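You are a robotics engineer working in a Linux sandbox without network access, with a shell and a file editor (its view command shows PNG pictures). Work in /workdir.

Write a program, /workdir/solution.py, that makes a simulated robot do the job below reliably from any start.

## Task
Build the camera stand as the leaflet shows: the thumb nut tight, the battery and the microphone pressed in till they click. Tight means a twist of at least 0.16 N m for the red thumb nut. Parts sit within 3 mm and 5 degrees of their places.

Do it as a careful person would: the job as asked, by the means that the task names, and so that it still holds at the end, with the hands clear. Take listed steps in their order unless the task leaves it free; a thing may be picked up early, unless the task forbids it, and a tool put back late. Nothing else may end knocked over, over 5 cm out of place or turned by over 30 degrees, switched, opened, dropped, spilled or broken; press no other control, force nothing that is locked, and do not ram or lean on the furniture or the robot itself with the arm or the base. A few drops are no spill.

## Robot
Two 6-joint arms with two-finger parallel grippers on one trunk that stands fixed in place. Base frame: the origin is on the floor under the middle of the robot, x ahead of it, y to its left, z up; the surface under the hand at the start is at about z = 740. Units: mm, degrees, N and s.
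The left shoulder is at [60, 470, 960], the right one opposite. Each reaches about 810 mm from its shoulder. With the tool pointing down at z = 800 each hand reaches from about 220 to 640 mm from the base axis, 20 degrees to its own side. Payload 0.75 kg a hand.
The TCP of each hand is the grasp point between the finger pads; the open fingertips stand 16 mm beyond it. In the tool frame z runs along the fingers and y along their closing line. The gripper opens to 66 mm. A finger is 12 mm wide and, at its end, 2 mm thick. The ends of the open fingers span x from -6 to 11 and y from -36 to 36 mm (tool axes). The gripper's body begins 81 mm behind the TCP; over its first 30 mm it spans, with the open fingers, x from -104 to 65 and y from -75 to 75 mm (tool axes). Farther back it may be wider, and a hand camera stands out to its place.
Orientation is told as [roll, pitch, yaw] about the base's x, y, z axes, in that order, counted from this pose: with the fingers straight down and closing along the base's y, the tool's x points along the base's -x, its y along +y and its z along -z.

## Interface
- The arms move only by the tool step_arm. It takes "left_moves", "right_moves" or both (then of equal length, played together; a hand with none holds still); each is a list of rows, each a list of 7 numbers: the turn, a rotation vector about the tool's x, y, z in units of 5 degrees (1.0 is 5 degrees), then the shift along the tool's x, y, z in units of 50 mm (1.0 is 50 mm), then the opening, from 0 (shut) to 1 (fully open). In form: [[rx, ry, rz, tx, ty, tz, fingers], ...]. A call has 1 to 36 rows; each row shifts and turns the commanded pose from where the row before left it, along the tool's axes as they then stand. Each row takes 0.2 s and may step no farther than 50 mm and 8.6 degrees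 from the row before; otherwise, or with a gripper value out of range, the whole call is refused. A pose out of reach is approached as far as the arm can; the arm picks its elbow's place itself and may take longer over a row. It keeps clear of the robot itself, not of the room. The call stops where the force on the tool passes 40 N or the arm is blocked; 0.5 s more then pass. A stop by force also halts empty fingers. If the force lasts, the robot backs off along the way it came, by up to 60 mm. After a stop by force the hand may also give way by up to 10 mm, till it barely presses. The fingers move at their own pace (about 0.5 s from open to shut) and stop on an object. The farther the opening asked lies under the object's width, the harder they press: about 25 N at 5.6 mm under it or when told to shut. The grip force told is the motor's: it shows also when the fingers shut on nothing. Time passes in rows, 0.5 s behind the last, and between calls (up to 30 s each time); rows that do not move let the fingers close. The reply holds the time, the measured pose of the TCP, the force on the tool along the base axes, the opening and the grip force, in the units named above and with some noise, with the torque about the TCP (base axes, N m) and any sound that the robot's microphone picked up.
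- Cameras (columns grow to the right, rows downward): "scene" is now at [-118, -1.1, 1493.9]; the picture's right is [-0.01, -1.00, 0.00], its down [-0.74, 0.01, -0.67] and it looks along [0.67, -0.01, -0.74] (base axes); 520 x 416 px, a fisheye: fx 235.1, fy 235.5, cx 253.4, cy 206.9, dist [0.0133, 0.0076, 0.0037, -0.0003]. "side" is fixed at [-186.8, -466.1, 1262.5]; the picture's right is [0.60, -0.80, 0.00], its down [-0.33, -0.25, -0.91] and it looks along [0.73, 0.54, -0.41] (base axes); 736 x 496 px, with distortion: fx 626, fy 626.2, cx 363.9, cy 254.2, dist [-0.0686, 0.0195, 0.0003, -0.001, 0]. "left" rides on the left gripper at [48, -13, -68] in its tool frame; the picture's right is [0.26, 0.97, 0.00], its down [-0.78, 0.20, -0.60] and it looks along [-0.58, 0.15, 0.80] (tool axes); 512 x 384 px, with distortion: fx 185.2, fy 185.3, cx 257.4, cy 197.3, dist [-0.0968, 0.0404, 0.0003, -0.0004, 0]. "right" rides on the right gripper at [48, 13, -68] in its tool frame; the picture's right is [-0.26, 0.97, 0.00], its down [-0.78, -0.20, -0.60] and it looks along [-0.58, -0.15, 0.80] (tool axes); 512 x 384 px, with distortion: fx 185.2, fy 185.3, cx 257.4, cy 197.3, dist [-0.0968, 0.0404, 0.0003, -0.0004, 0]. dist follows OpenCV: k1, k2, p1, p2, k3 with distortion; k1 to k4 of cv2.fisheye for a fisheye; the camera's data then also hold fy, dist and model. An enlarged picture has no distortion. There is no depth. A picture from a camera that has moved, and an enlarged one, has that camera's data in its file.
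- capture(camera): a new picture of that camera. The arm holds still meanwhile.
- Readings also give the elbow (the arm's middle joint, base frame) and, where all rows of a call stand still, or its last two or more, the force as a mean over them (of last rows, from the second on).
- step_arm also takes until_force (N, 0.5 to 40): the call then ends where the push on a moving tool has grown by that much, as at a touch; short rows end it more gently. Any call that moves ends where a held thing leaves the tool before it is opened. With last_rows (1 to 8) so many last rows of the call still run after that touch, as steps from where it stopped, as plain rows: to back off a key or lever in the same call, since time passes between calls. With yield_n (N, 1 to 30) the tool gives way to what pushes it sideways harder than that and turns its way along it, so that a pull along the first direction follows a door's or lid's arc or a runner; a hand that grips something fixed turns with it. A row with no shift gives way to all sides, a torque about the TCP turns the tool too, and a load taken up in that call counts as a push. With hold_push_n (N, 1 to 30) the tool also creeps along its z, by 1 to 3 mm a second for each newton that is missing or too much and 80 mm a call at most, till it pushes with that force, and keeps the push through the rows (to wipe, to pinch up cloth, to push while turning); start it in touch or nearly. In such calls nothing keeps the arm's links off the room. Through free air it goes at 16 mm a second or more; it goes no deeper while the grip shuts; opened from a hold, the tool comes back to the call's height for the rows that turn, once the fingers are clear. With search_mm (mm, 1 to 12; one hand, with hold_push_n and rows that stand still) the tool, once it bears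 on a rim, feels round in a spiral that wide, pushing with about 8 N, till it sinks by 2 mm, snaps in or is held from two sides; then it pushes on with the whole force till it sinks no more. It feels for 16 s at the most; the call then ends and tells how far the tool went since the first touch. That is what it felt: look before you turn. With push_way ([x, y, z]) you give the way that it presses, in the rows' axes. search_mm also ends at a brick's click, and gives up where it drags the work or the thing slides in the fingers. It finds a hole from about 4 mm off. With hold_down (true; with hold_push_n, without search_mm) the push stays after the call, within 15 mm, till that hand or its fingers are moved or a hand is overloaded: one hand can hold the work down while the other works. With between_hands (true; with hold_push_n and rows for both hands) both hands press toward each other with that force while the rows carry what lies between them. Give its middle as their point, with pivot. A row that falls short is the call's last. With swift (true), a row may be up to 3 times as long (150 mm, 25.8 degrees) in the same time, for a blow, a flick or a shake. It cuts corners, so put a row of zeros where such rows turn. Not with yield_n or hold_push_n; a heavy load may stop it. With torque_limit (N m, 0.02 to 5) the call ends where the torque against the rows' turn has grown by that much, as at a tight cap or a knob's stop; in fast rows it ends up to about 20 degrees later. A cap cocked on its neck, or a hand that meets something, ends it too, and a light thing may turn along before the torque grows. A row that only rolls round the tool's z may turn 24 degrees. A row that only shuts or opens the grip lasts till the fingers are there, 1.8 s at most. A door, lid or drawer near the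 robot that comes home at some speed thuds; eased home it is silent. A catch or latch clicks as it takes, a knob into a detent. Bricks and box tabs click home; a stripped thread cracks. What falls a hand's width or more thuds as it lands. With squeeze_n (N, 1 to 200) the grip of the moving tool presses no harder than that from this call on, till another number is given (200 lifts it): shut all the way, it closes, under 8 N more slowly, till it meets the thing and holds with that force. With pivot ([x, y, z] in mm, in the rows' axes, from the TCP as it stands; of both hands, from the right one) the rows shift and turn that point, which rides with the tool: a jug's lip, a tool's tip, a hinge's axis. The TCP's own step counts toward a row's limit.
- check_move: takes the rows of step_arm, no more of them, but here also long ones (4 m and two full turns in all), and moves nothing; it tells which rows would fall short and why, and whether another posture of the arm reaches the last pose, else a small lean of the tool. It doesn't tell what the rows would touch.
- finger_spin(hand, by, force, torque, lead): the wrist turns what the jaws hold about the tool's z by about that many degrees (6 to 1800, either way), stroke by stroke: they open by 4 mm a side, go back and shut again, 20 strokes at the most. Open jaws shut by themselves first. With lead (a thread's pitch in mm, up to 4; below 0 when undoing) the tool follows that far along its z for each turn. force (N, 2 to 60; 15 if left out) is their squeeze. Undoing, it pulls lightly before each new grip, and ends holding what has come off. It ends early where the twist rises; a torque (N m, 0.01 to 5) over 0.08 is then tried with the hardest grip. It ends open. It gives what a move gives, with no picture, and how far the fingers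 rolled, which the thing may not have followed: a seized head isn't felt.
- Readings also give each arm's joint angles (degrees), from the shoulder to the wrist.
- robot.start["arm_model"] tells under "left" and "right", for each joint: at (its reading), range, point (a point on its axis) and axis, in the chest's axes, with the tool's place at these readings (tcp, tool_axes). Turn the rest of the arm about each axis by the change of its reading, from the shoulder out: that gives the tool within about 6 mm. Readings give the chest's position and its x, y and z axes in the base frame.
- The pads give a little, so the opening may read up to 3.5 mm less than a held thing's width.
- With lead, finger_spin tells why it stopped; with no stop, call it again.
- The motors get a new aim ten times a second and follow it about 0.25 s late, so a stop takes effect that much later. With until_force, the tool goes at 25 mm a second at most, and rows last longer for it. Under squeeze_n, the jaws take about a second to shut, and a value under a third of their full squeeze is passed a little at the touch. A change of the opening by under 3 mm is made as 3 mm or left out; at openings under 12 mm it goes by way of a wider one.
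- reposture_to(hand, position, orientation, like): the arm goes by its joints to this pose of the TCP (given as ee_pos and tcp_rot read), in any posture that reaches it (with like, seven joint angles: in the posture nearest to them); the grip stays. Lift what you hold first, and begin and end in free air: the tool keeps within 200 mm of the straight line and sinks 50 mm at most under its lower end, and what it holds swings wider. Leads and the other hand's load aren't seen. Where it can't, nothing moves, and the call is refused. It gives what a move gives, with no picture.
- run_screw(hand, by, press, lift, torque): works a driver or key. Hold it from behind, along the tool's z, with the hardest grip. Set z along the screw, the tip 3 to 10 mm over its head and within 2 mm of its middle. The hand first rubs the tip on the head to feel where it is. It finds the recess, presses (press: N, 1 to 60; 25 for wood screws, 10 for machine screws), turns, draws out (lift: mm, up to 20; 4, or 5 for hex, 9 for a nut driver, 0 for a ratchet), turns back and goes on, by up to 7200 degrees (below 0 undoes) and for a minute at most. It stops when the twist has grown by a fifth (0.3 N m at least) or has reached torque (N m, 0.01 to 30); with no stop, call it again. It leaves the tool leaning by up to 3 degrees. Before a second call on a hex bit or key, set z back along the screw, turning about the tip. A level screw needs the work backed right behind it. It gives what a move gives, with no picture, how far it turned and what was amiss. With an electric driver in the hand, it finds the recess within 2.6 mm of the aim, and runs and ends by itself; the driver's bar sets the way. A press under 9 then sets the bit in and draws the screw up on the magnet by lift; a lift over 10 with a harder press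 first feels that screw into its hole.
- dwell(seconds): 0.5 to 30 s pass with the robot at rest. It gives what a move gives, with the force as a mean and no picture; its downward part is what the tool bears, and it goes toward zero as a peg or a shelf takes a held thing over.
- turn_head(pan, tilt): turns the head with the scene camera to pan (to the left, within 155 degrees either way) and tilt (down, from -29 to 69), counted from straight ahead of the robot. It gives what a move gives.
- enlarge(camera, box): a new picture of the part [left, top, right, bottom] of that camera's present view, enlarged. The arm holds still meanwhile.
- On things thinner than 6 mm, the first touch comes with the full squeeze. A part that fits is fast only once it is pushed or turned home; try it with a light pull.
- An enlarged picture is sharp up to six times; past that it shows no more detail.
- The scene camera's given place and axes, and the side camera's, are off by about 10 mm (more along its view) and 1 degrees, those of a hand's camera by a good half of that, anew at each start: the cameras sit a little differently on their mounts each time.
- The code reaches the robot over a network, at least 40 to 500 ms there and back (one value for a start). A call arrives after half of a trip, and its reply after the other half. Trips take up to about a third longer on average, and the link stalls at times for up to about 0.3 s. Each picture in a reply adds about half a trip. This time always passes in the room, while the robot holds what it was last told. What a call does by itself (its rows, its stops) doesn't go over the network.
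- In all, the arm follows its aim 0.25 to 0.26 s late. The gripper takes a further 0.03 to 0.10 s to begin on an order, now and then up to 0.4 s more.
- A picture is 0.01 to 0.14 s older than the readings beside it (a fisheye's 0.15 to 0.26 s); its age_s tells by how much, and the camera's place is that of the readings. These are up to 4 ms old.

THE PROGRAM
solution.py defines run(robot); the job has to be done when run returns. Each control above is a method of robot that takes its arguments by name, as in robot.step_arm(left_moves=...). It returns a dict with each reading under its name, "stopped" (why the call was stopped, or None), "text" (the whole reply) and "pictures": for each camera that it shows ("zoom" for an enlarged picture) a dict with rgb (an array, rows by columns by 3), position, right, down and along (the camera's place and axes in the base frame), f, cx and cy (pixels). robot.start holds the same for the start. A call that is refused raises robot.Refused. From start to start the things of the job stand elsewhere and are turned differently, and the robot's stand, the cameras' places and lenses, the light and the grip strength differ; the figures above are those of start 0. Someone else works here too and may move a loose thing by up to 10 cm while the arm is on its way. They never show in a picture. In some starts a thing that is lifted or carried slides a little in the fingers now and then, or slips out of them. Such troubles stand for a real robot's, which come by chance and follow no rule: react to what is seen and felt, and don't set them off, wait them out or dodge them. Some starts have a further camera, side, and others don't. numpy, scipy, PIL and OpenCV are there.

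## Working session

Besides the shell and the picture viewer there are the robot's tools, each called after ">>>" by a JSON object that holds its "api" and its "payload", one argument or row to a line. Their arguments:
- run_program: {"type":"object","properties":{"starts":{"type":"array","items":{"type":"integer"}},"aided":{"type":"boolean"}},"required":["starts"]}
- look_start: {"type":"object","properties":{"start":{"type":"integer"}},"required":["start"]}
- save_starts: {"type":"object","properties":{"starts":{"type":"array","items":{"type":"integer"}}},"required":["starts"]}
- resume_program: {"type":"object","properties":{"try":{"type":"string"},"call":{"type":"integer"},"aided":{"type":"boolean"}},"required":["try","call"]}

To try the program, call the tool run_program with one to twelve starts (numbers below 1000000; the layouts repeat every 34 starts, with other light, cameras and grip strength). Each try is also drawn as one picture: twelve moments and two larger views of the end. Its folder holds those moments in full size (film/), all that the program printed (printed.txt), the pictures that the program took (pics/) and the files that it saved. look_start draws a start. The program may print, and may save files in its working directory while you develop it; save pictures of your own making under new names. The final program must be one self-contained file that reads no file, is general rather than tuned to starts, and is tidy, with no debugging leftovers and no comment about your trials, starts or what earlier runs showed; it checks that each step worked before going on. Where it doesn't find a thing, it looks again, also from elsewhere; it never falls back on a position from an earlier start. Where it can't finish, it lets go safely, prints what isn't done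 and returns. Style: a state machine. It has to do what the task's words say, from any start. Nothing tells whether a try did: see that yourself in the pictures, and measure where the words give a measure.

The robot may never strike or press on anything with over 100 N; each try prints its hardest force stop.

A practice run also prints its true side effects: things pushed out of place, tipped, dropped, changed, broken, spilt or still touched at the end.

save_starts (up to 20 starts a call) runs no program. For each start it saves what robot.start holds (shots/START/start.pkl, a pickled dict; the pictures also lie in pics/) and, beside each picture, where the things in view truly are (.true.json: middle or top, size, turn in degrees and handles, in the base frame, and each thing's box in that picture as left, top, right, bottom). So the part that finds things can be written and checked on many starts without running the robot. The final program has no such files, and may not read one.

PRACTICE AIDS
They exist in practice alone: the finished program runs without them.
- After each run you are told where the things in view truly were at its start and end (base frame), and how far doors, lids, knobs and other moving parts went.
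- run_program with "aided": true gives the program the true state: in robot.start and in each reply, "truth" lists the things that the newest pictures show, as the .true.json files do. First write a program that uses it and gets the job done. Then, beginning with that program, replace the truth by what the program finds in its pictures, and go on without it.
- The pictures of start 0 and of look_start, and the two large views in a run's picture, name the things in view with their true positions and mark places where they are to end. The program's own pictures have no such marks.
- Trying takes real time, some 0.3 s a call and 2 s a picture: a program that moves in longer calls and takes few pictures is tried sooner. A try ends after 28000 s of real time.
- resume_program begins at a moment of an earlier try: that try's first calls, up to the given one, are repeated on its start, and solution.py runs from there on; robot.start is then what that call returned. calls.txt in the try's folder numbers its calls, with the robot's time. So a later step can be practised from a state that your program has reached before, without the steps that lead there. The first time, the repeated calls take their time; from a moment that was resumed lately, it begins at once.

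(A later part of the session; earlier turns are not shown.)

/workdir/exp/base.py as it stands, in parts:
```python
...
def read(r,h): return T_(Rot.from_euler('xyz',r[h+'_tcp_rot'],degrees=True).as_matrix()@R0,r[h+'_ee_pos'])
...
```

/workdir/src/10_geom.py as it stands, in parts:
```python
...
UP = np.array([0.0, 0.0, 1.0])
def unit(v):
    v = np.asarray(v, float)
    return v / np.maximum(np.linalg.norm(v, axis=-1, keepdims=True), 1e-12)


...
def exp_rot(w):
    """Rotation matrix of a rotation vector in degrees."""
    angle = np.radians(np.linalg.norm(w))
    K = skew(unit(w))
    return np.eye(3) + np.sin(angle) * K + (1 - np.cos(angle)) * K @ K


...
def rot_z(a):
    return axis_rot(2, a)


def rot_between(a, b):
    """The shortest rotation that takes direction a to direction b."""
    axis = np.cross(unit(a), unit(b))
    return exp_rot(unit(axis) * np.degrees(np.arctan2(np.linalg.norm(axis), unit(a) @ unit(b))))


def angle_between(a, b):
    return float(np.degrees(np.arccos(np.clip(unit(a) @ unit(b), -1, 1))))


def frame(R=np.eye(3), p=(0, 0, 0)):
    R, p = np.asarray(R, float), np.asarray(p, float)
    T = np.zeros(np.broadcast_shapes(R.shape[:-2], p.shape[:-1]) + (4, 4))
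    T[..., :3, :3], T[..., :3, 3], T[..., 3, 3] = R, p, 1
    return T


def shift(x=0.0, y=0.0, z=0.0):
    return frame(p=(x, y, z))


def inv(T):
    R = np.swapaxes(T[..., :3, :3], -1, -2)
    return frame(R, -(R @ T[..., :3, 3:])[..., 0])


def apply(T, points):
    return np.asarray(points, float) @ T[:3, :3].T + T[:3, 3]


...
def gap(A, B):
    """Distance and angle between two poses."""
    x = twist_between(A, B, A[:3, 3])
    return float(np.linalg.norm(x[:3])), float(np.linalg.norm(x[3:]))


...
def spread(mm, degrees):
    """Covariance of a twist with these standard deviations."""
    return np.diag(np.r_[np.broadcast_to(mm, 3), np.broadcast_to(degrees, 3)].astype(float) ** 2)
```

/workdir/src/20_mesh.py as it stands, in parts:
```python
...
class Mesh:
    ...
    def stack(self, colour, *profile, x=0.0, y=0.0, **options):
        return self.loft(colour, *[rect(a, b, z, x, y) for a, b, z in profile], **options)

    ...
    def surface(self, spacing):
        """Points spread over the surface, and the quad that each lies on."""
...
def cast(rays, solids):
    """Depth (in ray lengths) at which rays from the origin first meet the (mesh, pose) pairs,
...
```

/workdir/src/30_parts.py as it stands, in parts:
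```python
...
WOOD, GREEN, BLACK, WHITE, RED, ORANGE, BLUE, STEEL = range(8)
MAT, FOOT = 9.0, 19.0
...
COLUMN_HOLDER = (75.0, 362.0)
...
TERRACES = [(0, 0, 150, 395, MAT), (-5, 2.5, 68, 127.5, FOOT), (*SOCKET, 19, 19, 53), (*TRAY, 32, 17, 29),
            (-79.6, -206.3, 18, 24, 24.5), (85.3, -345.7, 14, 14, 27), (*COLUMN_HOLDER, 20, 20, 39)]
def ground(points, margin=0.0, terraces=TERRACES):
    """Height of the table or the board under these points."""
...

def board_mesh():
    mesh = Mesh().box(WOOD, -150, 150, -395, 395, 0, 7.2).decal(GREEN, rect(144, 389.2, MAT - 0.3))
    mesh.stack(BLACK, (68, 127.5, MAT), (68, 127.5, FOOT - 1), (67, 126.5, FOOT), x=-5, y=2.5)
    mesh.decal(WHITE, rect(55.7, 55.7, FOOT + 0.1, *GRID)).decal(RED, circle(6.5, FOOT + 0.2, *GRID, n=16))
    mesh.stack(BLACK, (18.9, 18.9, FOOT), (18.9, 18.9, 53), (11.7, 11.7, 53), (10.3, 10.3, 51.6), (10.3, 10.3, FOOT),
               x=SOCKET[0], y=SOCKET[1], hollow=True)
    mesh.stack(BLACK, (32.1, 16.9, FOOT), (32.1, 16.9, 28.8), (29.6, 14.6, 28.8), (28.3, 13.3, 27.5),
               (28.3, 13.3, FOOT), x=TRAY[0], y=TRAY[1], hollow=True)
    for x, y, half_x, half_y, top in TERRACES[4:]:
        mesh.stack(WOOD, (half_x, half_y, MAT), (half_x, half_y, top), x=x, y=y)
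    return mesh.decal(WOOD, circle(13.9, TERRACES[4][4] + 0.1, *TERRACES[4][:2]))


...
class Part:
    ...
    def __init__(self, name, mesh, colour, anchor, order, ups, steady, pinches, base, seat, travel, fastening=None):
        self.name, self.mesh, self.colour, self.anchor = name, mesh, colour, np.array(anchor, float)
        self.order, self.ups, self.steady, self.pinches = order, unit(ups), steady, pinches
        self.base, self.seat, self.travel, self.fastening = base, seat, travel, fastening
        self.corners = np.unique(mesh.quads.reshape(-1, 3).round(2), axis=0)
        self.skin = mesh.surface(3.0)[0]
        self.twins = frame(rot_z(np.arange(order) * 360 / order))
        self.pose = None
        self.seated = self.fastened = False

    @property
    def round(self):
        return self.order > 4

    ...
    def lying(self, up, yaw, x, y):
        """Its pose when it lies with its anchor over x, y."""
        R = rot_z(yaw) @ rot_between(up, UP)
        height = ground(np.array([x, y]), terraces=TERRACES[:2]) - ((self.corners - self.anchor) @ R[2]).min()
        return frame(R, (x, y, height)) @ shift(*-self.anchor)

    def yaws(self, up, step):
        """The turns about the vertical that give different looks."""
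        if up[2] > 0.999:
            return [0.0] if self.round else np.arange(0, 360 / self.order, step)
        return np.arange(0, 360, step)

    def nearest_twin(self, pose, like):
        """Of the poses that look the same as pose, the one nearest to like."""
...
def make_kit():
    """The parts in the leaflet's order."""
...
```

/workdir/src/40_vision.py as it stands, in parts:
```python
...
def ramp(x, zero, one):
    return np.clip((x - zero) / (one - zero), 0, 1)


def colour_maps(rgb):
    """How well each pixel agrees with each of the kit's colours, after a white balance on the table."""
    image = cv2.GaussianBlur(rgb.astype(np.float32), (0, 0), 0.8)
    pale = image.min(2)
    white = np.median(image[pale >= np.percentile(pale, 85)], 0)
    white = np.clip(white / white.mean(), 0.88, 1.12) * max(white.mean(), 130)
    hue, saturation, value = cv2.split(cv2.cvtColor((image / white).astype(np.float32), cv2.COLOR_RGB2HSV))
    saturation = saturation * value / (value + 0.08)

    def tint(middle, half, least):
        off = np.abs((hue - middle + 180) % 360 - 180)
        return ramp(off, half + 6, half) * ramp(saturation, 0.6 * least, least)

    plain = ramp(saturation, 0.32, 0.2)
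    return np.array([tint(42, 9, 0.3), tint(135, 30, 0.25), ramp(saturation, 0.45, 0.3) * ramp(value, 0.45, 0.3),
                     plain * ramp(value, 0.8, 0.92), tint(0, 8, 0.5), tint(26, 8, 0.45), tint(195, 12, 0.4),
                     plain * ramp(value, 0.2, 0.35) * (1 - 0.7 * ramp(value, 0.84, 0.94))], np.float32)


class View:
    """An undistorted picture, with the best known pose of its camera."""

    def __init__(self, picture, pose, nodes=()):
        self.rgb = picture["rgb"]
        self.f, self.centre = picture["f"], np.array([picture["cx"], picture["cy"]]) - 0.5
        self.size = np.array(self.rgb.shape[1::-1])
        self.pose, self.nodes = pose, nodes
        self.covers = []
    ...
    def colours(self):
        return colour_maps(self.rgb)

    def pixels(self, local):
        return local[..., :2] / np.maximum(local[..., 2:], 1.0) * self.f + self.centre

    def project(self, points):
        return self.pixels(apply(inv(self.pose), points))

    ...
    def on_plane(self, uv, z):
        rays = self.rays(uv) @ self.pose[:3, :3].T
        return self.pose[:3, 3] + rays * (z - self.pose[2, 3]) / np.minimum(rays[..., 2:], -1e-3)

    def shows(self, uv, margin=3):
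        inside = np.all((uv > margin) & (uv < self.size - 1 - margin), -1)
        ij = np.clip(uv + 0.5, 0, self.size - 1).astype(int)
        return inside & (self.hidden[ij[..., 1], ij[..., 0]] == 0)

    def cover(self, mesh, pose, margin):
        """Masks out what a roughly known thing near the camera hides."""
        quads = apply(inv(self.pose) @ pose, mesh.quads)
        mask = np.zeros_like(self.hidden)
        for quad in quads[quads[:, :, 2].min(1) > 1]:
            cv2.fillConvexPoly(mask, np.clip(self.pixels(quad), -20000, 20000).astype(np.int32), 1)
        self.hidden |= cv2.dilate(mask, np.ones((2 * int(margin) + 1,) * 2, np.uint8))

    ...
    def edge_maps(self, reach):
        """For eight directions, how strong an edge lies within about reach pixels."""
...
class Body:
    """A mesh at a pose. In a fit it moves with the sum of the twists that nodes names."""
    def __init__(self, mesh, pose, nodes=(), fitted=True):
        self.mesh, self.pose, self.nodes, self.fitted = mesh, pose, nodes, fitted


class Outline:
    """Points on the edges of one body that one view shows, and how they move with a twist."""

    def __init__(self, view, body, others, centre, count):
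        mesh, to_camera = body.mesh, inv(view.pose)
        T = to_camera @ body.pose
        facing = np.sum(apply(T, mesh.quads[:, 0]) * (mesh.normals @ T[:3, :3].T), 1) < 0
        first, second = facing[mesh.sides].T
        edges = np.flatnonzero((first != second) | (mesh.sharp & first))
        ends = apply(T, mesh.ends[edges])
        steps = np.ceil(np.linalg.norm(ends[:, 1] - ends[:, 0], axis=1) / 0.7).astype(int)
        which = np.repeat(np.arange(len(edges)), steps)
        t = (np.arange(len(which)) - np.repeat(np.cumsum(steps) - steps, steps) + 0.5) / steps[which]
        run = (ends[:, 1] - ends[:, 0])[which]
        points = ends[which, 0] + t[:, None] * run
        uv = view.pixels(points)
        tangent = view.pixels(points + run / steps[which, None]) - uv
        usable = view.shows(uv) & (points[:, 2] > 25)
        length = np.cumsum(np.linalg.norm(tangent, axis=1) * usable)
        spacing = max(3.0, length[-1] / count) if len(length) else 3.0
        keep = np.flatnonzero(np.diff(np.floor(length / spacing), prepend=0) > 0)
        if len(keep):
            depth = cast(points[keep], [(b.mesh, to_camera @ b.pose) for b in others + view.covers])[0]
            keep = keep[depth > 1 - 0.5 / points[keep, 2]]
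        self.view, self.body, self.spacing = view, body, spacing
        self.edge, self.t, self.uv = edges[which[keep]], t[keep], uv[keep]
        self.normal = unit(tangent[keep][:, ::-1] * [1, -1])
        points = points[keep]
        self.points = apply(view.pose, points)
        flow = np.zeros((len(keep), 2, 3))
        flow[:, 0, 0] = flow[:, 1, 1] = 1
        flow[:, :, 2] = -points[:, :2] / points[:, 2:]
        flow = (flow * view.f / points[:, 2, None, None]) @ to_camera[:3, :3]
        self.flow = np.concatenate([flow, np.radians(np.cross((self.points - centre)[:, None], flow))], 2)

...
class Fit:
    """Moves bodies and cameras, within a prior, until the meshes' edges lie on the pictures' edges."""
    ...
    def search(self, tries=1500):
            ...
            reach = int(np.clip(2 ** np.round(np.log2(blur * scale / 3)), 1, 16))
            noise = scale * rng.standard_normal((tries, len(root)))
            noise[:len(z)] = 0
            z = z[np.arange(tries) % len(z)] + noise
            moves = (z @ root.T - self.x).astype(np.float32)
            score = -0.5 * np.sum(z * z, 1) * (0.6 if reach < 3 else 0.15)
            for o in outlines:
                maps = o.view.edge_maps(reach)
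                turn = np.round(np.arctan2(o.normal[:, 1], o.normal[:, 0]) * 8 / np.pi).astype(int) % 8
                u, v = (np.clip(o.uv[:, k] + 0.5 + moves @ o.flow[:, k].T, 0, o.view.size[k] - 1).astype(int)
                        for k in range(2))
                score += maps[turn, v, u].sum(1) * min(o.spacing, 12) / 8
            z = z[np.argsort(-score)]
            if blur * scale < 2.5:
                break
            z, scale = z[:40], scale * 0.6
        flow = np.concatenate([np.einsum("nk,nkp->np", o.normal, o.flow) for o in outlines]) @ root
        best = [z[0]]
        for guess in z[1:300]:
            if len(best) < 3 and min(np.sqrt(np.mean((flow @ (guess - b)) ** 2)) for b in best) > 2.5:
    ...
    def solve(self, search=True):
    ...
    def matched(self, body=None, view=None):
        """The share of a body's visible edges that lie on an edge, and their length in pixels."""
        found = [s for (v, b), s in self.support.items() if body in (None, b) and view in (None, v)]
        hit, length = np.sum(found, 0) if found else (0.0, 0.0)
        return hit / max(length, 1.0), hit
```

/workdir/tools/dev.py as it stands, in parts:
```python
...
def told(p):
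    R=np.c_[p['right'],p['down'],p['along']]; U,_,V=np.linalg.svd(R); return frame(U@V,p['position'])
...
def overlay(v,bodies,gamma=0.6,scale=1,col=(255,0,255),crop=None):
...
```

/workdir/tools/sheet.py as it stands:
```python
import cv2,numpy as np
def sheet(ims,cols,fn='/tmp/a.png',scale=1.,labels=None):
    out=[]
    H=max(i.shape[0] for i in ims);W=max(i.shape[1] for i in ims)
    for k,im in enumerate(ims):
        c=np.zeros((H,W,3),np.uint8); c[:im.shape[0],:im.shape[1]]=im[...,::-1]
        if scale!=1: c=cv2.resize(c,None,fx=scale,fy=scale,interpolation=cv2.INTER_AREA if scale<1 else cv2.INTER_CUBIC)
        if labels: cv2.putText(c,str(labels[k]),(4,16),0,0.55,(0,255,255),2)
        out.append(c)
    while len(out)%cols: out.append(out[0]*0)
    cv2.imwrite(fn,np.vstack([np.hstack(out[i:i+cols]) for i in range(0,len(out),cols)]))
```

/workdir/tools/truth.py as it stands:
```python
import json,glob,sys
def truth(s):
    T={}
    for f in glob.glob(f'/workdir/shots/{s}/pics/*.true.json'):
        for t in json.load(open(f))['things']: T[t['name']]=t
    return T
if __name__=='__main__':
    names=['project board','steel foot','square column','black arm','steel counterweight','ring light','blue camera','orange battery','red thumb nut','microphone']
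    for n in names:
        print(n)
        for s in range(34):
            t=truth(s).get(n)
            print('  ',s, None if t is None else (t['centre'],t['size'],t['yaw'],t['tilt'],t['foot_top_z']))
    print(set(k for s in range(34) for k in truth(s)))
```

```bash
cd /workdir && python3 - <<'EOF'
s=open('src/40_vision.py').read()
old=s[s.index('    plain = ramp(saturation, 0.32, 0.2)'):s.index('class View:')]
s=s.replace(old,'''    plain = ramp(saturation, 0.34, 0.22)
    black = ramp(saturation, 0.45, 0.3) * ramp(value, 0.6, 0.3)
    return np.array([tint(42, 9, 0.3), tint(135, 30, 0.22), black, plain * ramp(value, 0.8, 0.92), tint(0, 8, 0.5),
                     tint(26, 8, 0.45), tint(195, 12, 0.4), np.maximum(plain, black)], np.float32)


''')
s=s.replace('''    def __init__(self, view, body, others, centre, count):''','''    def __init__(self, view, body, others, centre, count, whole=False):''')
s=s.replace('''usable = view.shows(uv) & (points[:, 2] > 25)''','''usable = (view.shows(uv) | whole) & (points[:, 2] > 25)''')
s=s.replace('''        self.points = apply(view.pose, points)
''','''        self.turn = np.round(np.arctan2(self.normal[:, 1], self.normal[:, 0]) * 8 / np.pi).astype(int) % 8
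        self.points = apply(view.pose, points)
''')
s=s.replace('''                turn = np.round(np.arctan2(o.normal[:, 1], o.normal[:, 0]) * 8 / np.pi).astype(int) % 8
''','').replace('maps[turn, v, u]','maps[o.turn, v, u]')
s=s.replace('''    def cover(self, mesh''','''    def values(self, maps, layers, uv, elsewhere=0.0):
        """Values of a stack of maps at these pixels."""
        u, v = (np.clip(uv[..., k] + 0.5, 0, self.size[k] - 1).astype(int) for k in range(2))
        return np.where(self.shows(uv, 0), maps[layers, v, u], elsewhere)

    def unblocked(self, points, bodies):
        """Which of these points no body hides."""
        to_camera = inv(self.pose)
        local = apply(to_camera, points)
        depth = cast(local, [(b.mesh, to_camera @ b.pose) for b in bodies + self.covers])[0]
        return (depth > 1 - 0.5 / np.maximum(local[:, 2], 1)) & (local[:, 2] > 25)

    def cover(self, mesh''')
s=s.replace('''        if len(keep):
            depth = cast(points[keep], [(b.mesh, to_camera @ b.pose) for b in others + view.covers])[0]
            keep = keep[depth > 1 - 0.5 / points[keep, 2]]
''','''        keep = keep[view.unblocked(apply(view.pose, points[keep]), others)]
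''')
open('src/40_vision.py','w').write(s)
s=open('src/30_parts.py').read()
s=s.replace('''        self.skin = mesh.surface(3.0)[0]
''','''        self.skin = mesh.surface(3.0)[0]
        self.dabs, faces = mesh.surface(3.0 * np.sqrt(len(self.skin) / 150))
        self.dab_colours = mesh.colours[faces]
        self.radius = np.linalg.norm(self.corners - self.anchor, axis=1).max()
''')
s=s.replace('''        R = rot_z(yaw) @ rot_between(up, UP)
        height = ground(np.array([x, y]), terraces=TERRACES[:2]) - ((self.corners - self.anchor) @ R[2]).min()
''','''        R = rot_z(yaw) @ rot_between(up, UP)
        height = floor(np.array([x, y])) - ((self.corners - self.anchor) @ R[2]).min()
''')
s=s.replace('''def board_mesh''','''def floor(points):
    """The same without the small things that stand on the board."""
    return ground(points, terraces=TERRACES[:2])


def board_mesh''')
open('src/30_parts.py','w').write(s)
s=open('src/10_geom.py').read()
s=s.replace('''    axis = np.cross(unit(a), unit(b))
    return exp_rot(unit(axis) * np.degrees(np.arctan2(np.linalg.norm(axis), unit(a) @ unit(b))))''','''    axis = np.cross(unit(a), unit(b))
    if np.linalg.norm(axis) < 1e-9:
        axis = np.cross(unit(a), np.eye(3)[1 if abs(unit(a)[1]) < 0.9 else 0])
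    return exp_rot(unit(axis) * angle_between(a, b))''')
open('src/10_geom.py','w').write(s)
EOF
cat > src/50_find.py <<'EOF'
# ---------------------------------------------------------------- finding things

BOARD = Body(board_mesh(), np.eye(4))
TABLE = 740.0
ZONE = (-240, 280, -540, 540)


def find_board(view):
    """Moves a view from the base frame into the board's frame; tells whether it shows the board."""
    green = cv2.morphologyEx((view.colours[GREEN] > 0.5).astype(np.uint8), cv2.MORPH_OPEN, np.ones((2, 2), np.uint8))
    joined = cv2.morphologyEx(green, cv2.MORPH_CLOSE, np.ones((9, 9), np.uint8))
    count, labels, stats, _ = cv2.connectedComponentsWithStats(joined)
    if count < 2:
        return False
    rows, columns = np.nonzero(labels == 1 + np.argmax(stats[1:, cv2.CC_STAT_AREA]))
    points = view.on_plane(np.c_[columns, rows], TABLE + MAT)[:, :2].astype(np.float32)
    (x, y), (a, b), yaw = cv2.minAreaRect(points)
    yaw = (yaw + (90 if a > b else 0) + 90) % 180 - 90
    view.pose = inv(frame(rot_z(yaw), (x, y, TABLE))) @ view.pose
    view.nodes = ("scene",)
    fit = Fit([view], [BOARD], {"scene": spread(15, 1.5)}, np.zeros(3), count=700).solve().solve(search=False)
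    return fit.matched()[0] > 0.4


def rough_guesses(part, view, zone):
    """Slides the part's resting poses over the table; gives (score, pose) where they suit the picture."""
    step = 4.0 + part.radius / 30
    spots = np.stack(np.meshgrid(np.arange(*zone[:2], step), np.arange(*zone[2:], step), [0.0]), -1).reshape(-1, 3)
    spots[:, 2] = floor(spots)
    to_camera = inv(view.pose)
    local = apply(to_camera, spots + min(part.anchor[2], 15) * UP)
    uv = view.pixels(local)
    scale = view.f / np.median(local[view.shows(uv), 2]) if view.shows(uv).any() else 1.0
    if part.colour == STEEL:
        lure = cv2.blur(view.edge_maps(0).max(0), (int(scale * min(part.radius, 70) * 2) + 1,) * 2) * 6
    else:
        lure = cv2.blur(view.colours[part.colour], (int(scale * 24) + 1,) * 2)
    keep = (view.values(lure[None], 0, uv) > 0.2) & (local[:, 2] > 60)
    spots, local = spots[keep], local[keep]
    cells = np.unique(np.round(local[:, :2] / local[:, 2:] / 0.4), axis=0, return_inverse=True)[1].ravel()
    found = []
    for cell in np.unique(cells):
        here = spots[cells == cell]
        middle = here.mean(0)
        middle[2] = floor(middle)
        moves = ((here - middle) @ to_camera[:3, :3].T).astype(np.float32)[:, None]
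        reach = int(np.clip(2 ** np.round(np.log2(view.f / apply(to_camera, middle)[2] * step * 0.8)), 2, 16))
        edges = view.edge_maps(reach) - 0.5 * view.edge_maps(reach).mean(0)
        for up in part.ups:
            for yaw in part.yaws(up, 360 / np.ceil(part.radius * 0.7)):
                body = Body(part.mesh, part.lying(up, yaw, *middle[:2]))
                outline = Outline(view, body, [body], middle, 60, whole=True)
                dabs = apply(body.pose, part.dabs)
                seen = np.flatnonzero(view.unblocked(dabs, [body]))[::2]
                if len(outline.points) < 10 or len(seen) < 5:
                    continue
                at = view.pixels(apply(to_camera, dabs[seen]).astype(np.float32) + moves)
                colour = view.values(view.colours, part.dab_colours[seen], at, 0.3).mean(1)
                good = np.flatnonzero(colour >= 0.6 * colour.max())
                at = view.pixels(apply(to_camera, outline.points).astype(np.float32) + moves[good])
                score = (view.values(edges, outline.turn, at, 0.1).mean(1) + 0.1) * colour[good]
                for _ in range(3):
                    best = np.argmax(score)
                    found.append((score[best], shift(*(here[good[best]] - middle)) @ body.pose))
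                    score[np.linalg.norm(here[good] - here[good[best]], axis=1) < 30] = 0
    return found


def colour_match(part, pose, views, others):
    """How well the colours agree where the part shows, and the largest share of it that one view shows."""
    body, dabs = Body(part.mesh, pose), apply(pose, part.dabs)
    values, share = [np.zeros(0)], 0.0
    for view in views:
        uv = view.project(dabs)
        if view.shows(uv).any():
            facing = view.unblocked(dabs, [body])
            seen = facing & view.shows(uv) & view.unblocked(dabs, others)
            values.append(view.values(view.colours, part.dab_colours[seen], uv[seen]))
            share = max(share, seen.sum() / max(facing.sum(), 1))
    values = np.concatenate(values)
    return (values.mean() if len(values) else 0.0), share


def set_down(part, pose, eye):
    """Slides a pose along the line of sight till the part rests on the table or the board."""
    ray = part.middle(pose) - eye
    for _ in range(2):
        points = apply(pose, part.skin)
        pose = shift(*(ray / ray[2] * (floor(points) - points[:, 2]).max())) @ pose
    return pose


def weigh(part, pose, views, others, doubt):
    """Fits the part near pose; gives how well it then suits the pictures (0 to 1), and its pose."""
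    views = [view for view in views if view.shows(view.project(apply(pose, part.dabs))).mean() > 0.2]
    body = Body(part.mesh, pose, ("part",))
    fit = Fit(views, [body] + others, {"part": doubt}, part.middle(pose), count=160).solve()
    colour, share = colour_match(part, body.pose, views, others)
    return fit.matched(body)[0] * colour * min(1.0, share / 0.6), body.pose


def find(part, views, others, zone=ZONE, barred=()):
    """Looks for a part anywhere in a zone; gives how well the best guess suits the pictures, and its pose."""
    guesses = sorted((g for view in views for g in rough_guesses(part, view, zone)), key=lambda g: -g[0])
    tried, results = [], [(0.0, None)]
    for score, pose in guesses:
        near = [p for p in tried if np.linalg.norm(part.middle(p) - part.middle(pose)) < 20]
        if len(tried) == 10 or score < 0.45 * guesses[0][0]:
            break
        if len(near) > 4 or any(gap(p, part.nearest_twin(pose, p))[1] < 25 for p in near) \
                or any(np.linalg.norm(part.middle(pose) - spot) < 25 for spot in barred):
            continue
        tried.append(pose)
        turn = min(10.0, 400 / part.radius)
        results.append(weigh(part, pose, views, others, spread((4, 4, 3), turn)))
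    return max(results, key=lambda result: result[0])


EOF
cat > exp/tfind.py <<'EOF'
exec(open('/workdir/tools/dev.py').read())
NAME={'battery':'orange battery','column':'square column','arm':'black arm','thumb nut':'red thumb nut','counterweight':'steel counterweight','ring light':'ring light','camera':'blue camera','microphone':'microphone'}
def load(s):
    L=pickle.load(open(glob.glob(f'runs/01[023]_start{s}/log.pkl')[0],'rb'))
    w=View(L[0]['pic'],told(L[0]['pic'])); ok=find_board(w); fix=w.pose@inv(told(L[0]['pic']))
    V=[View(l['pic'],fix@told(l['pic']),('scene',)) for l in L[1:]]
    f=Fit(V,[BOARD],{'scene':spread(4,.4)},np.zeros(3),count=600).solve().solve(False)
    for v in V: v.nodes=()
    return V,f,ok
if __name__=='__main__':
  ims=[]
  for s in map(int,sys.argv[1:]):
    t0=time.time(); V,f,ok=load(s); TR=truth(s); B=np.array(TR['project board']['centre'])*[1,1,0]+[0,0,740]
    out=f'{s:2d} {ok} {f.matched()[0]:.2f} {time.time()-t0:.1f}s |'; kit=make_kit(); others=[BOARD]
    for p in kit:
        t0=time.time()
        if p.name=='column': q,T=weigh(p,shift(*COLUMN_HOLDER,MAT),V,others,spread(1,1.5))
        else: q,T=find(p,V,others)
        t=TR[NAME[p.name]]
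        if T is None: out+=f' {p.name[:3]} NONE |'; continue
        c=apply(T,(p.corners.min(0)+p.corners.max(0))/2); e=np.linalg.norm(c+B-t['centre']); tilt=angle_between(T[:3,2],UP)
        out+=f' {p.name[:3]} {q:.2f} e{e:.0f}{"!!" if e>10 else ""} t{tilt:.0f}/{t["tilt"]} {time.time()-t0:.0f}s |'
        others.append(Body(p.mesh,T))
    print(out,flush=True)
    ims+=[overlay(v,others,gamma=.8) for v in V]
  sheet(ims[:12],6,scale=.6)
EOF
python3 exp/tfind.py 0 2 5 8
```

```text
 0 True 0.85 1.3s | bat 0.83 e2 t91/0 2s | col 0.72 e0 t0/0 0s | arm 0.73 e1 t0/0 9s | thu 0.76 e1 t2/0 0s | cou 0.91 e384!! t99/0 3s | rin 0.91 e1 t0/0 0s | cam 0.51 e1 t1/0 1s | mic 0.65 e8 t47/90 7s |
 2 True 0.85 0.9s | bat 0.83 e2 t3/0 2s | col 0.70 e0 t0/0 0s | arm 0.68 e2 t0/0 7s | thu 0.64 e1 t2/0 0s | cou 0.77 e509!! t92/19 3s | rin 0.85 e7 t5/6 1s | cam 0.59 e1 t54/54 1s | mic 0.61 e3 t100/101 6s |
 5 True 0.87 1.0s | bat 0.74 e3 t90/0 2s | col 0.74 e0 t0/0 0s | arm 0.75 e2 t0/0 6s | thu 0.83 e2 t6/0 0s | cou 0.80 e516!! t105/18 3s | rin 0.84 e8 t6/7 1s | cam 0.54 e12!! t2/0 1s | mic 0.59 e450!! t41/48 7s |
 8 True 0.87 1.0s | bat 0.86 e1 t93/0 2s | col 0.72 e0 t0/0 0s | arm 0.74 e1 t0/0 7s | thu 0.36 e467!! t92/0 0s | cou 0.80 e4 t12/21 3s | rin 0.98 e1 t0/0 0s | cam 0.70 e2 t0/0 2s | mic 0.65 e2 t93/90 6s |
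```

```bash
cd /workdir; ls; wc -l src/*.py tools/*.py exp/*.py
```

```text
exp
pics
runs
shots
solution.py
src
start0
tools
   14 src/00_head.py
  108 src/10_geom.py
  123 src/20_mesh.py
  157 src/30_parts.py
  288 src/40_vision.py
  118 src/50_find.py
   41 tools/ba.py
   23 tools/dev.py
   14 tools/gm.py
    9 tools/gm2.py
   52 tools/pm.py
   11 tools/sheet.py
   14 tools/truth.py
   29 exp/an4.py
   11 exp/an4b.py
    5 exp/an5.py
   13 exp/an5b.py
   16 exp/an6.py
   17 exp/an6b.py
   78 exp/base.py
   23 exp/cam.py
   29 exp/e1.py
   42 exp/e2.py
   28 exp/e3.py
   23 exp/e4.py
   31 exp/e5.py
   24 exp/e6.py
   15 exp/e7.py
   10 exp/e8.py
   26 exp/tfind.py
 1392 total
```

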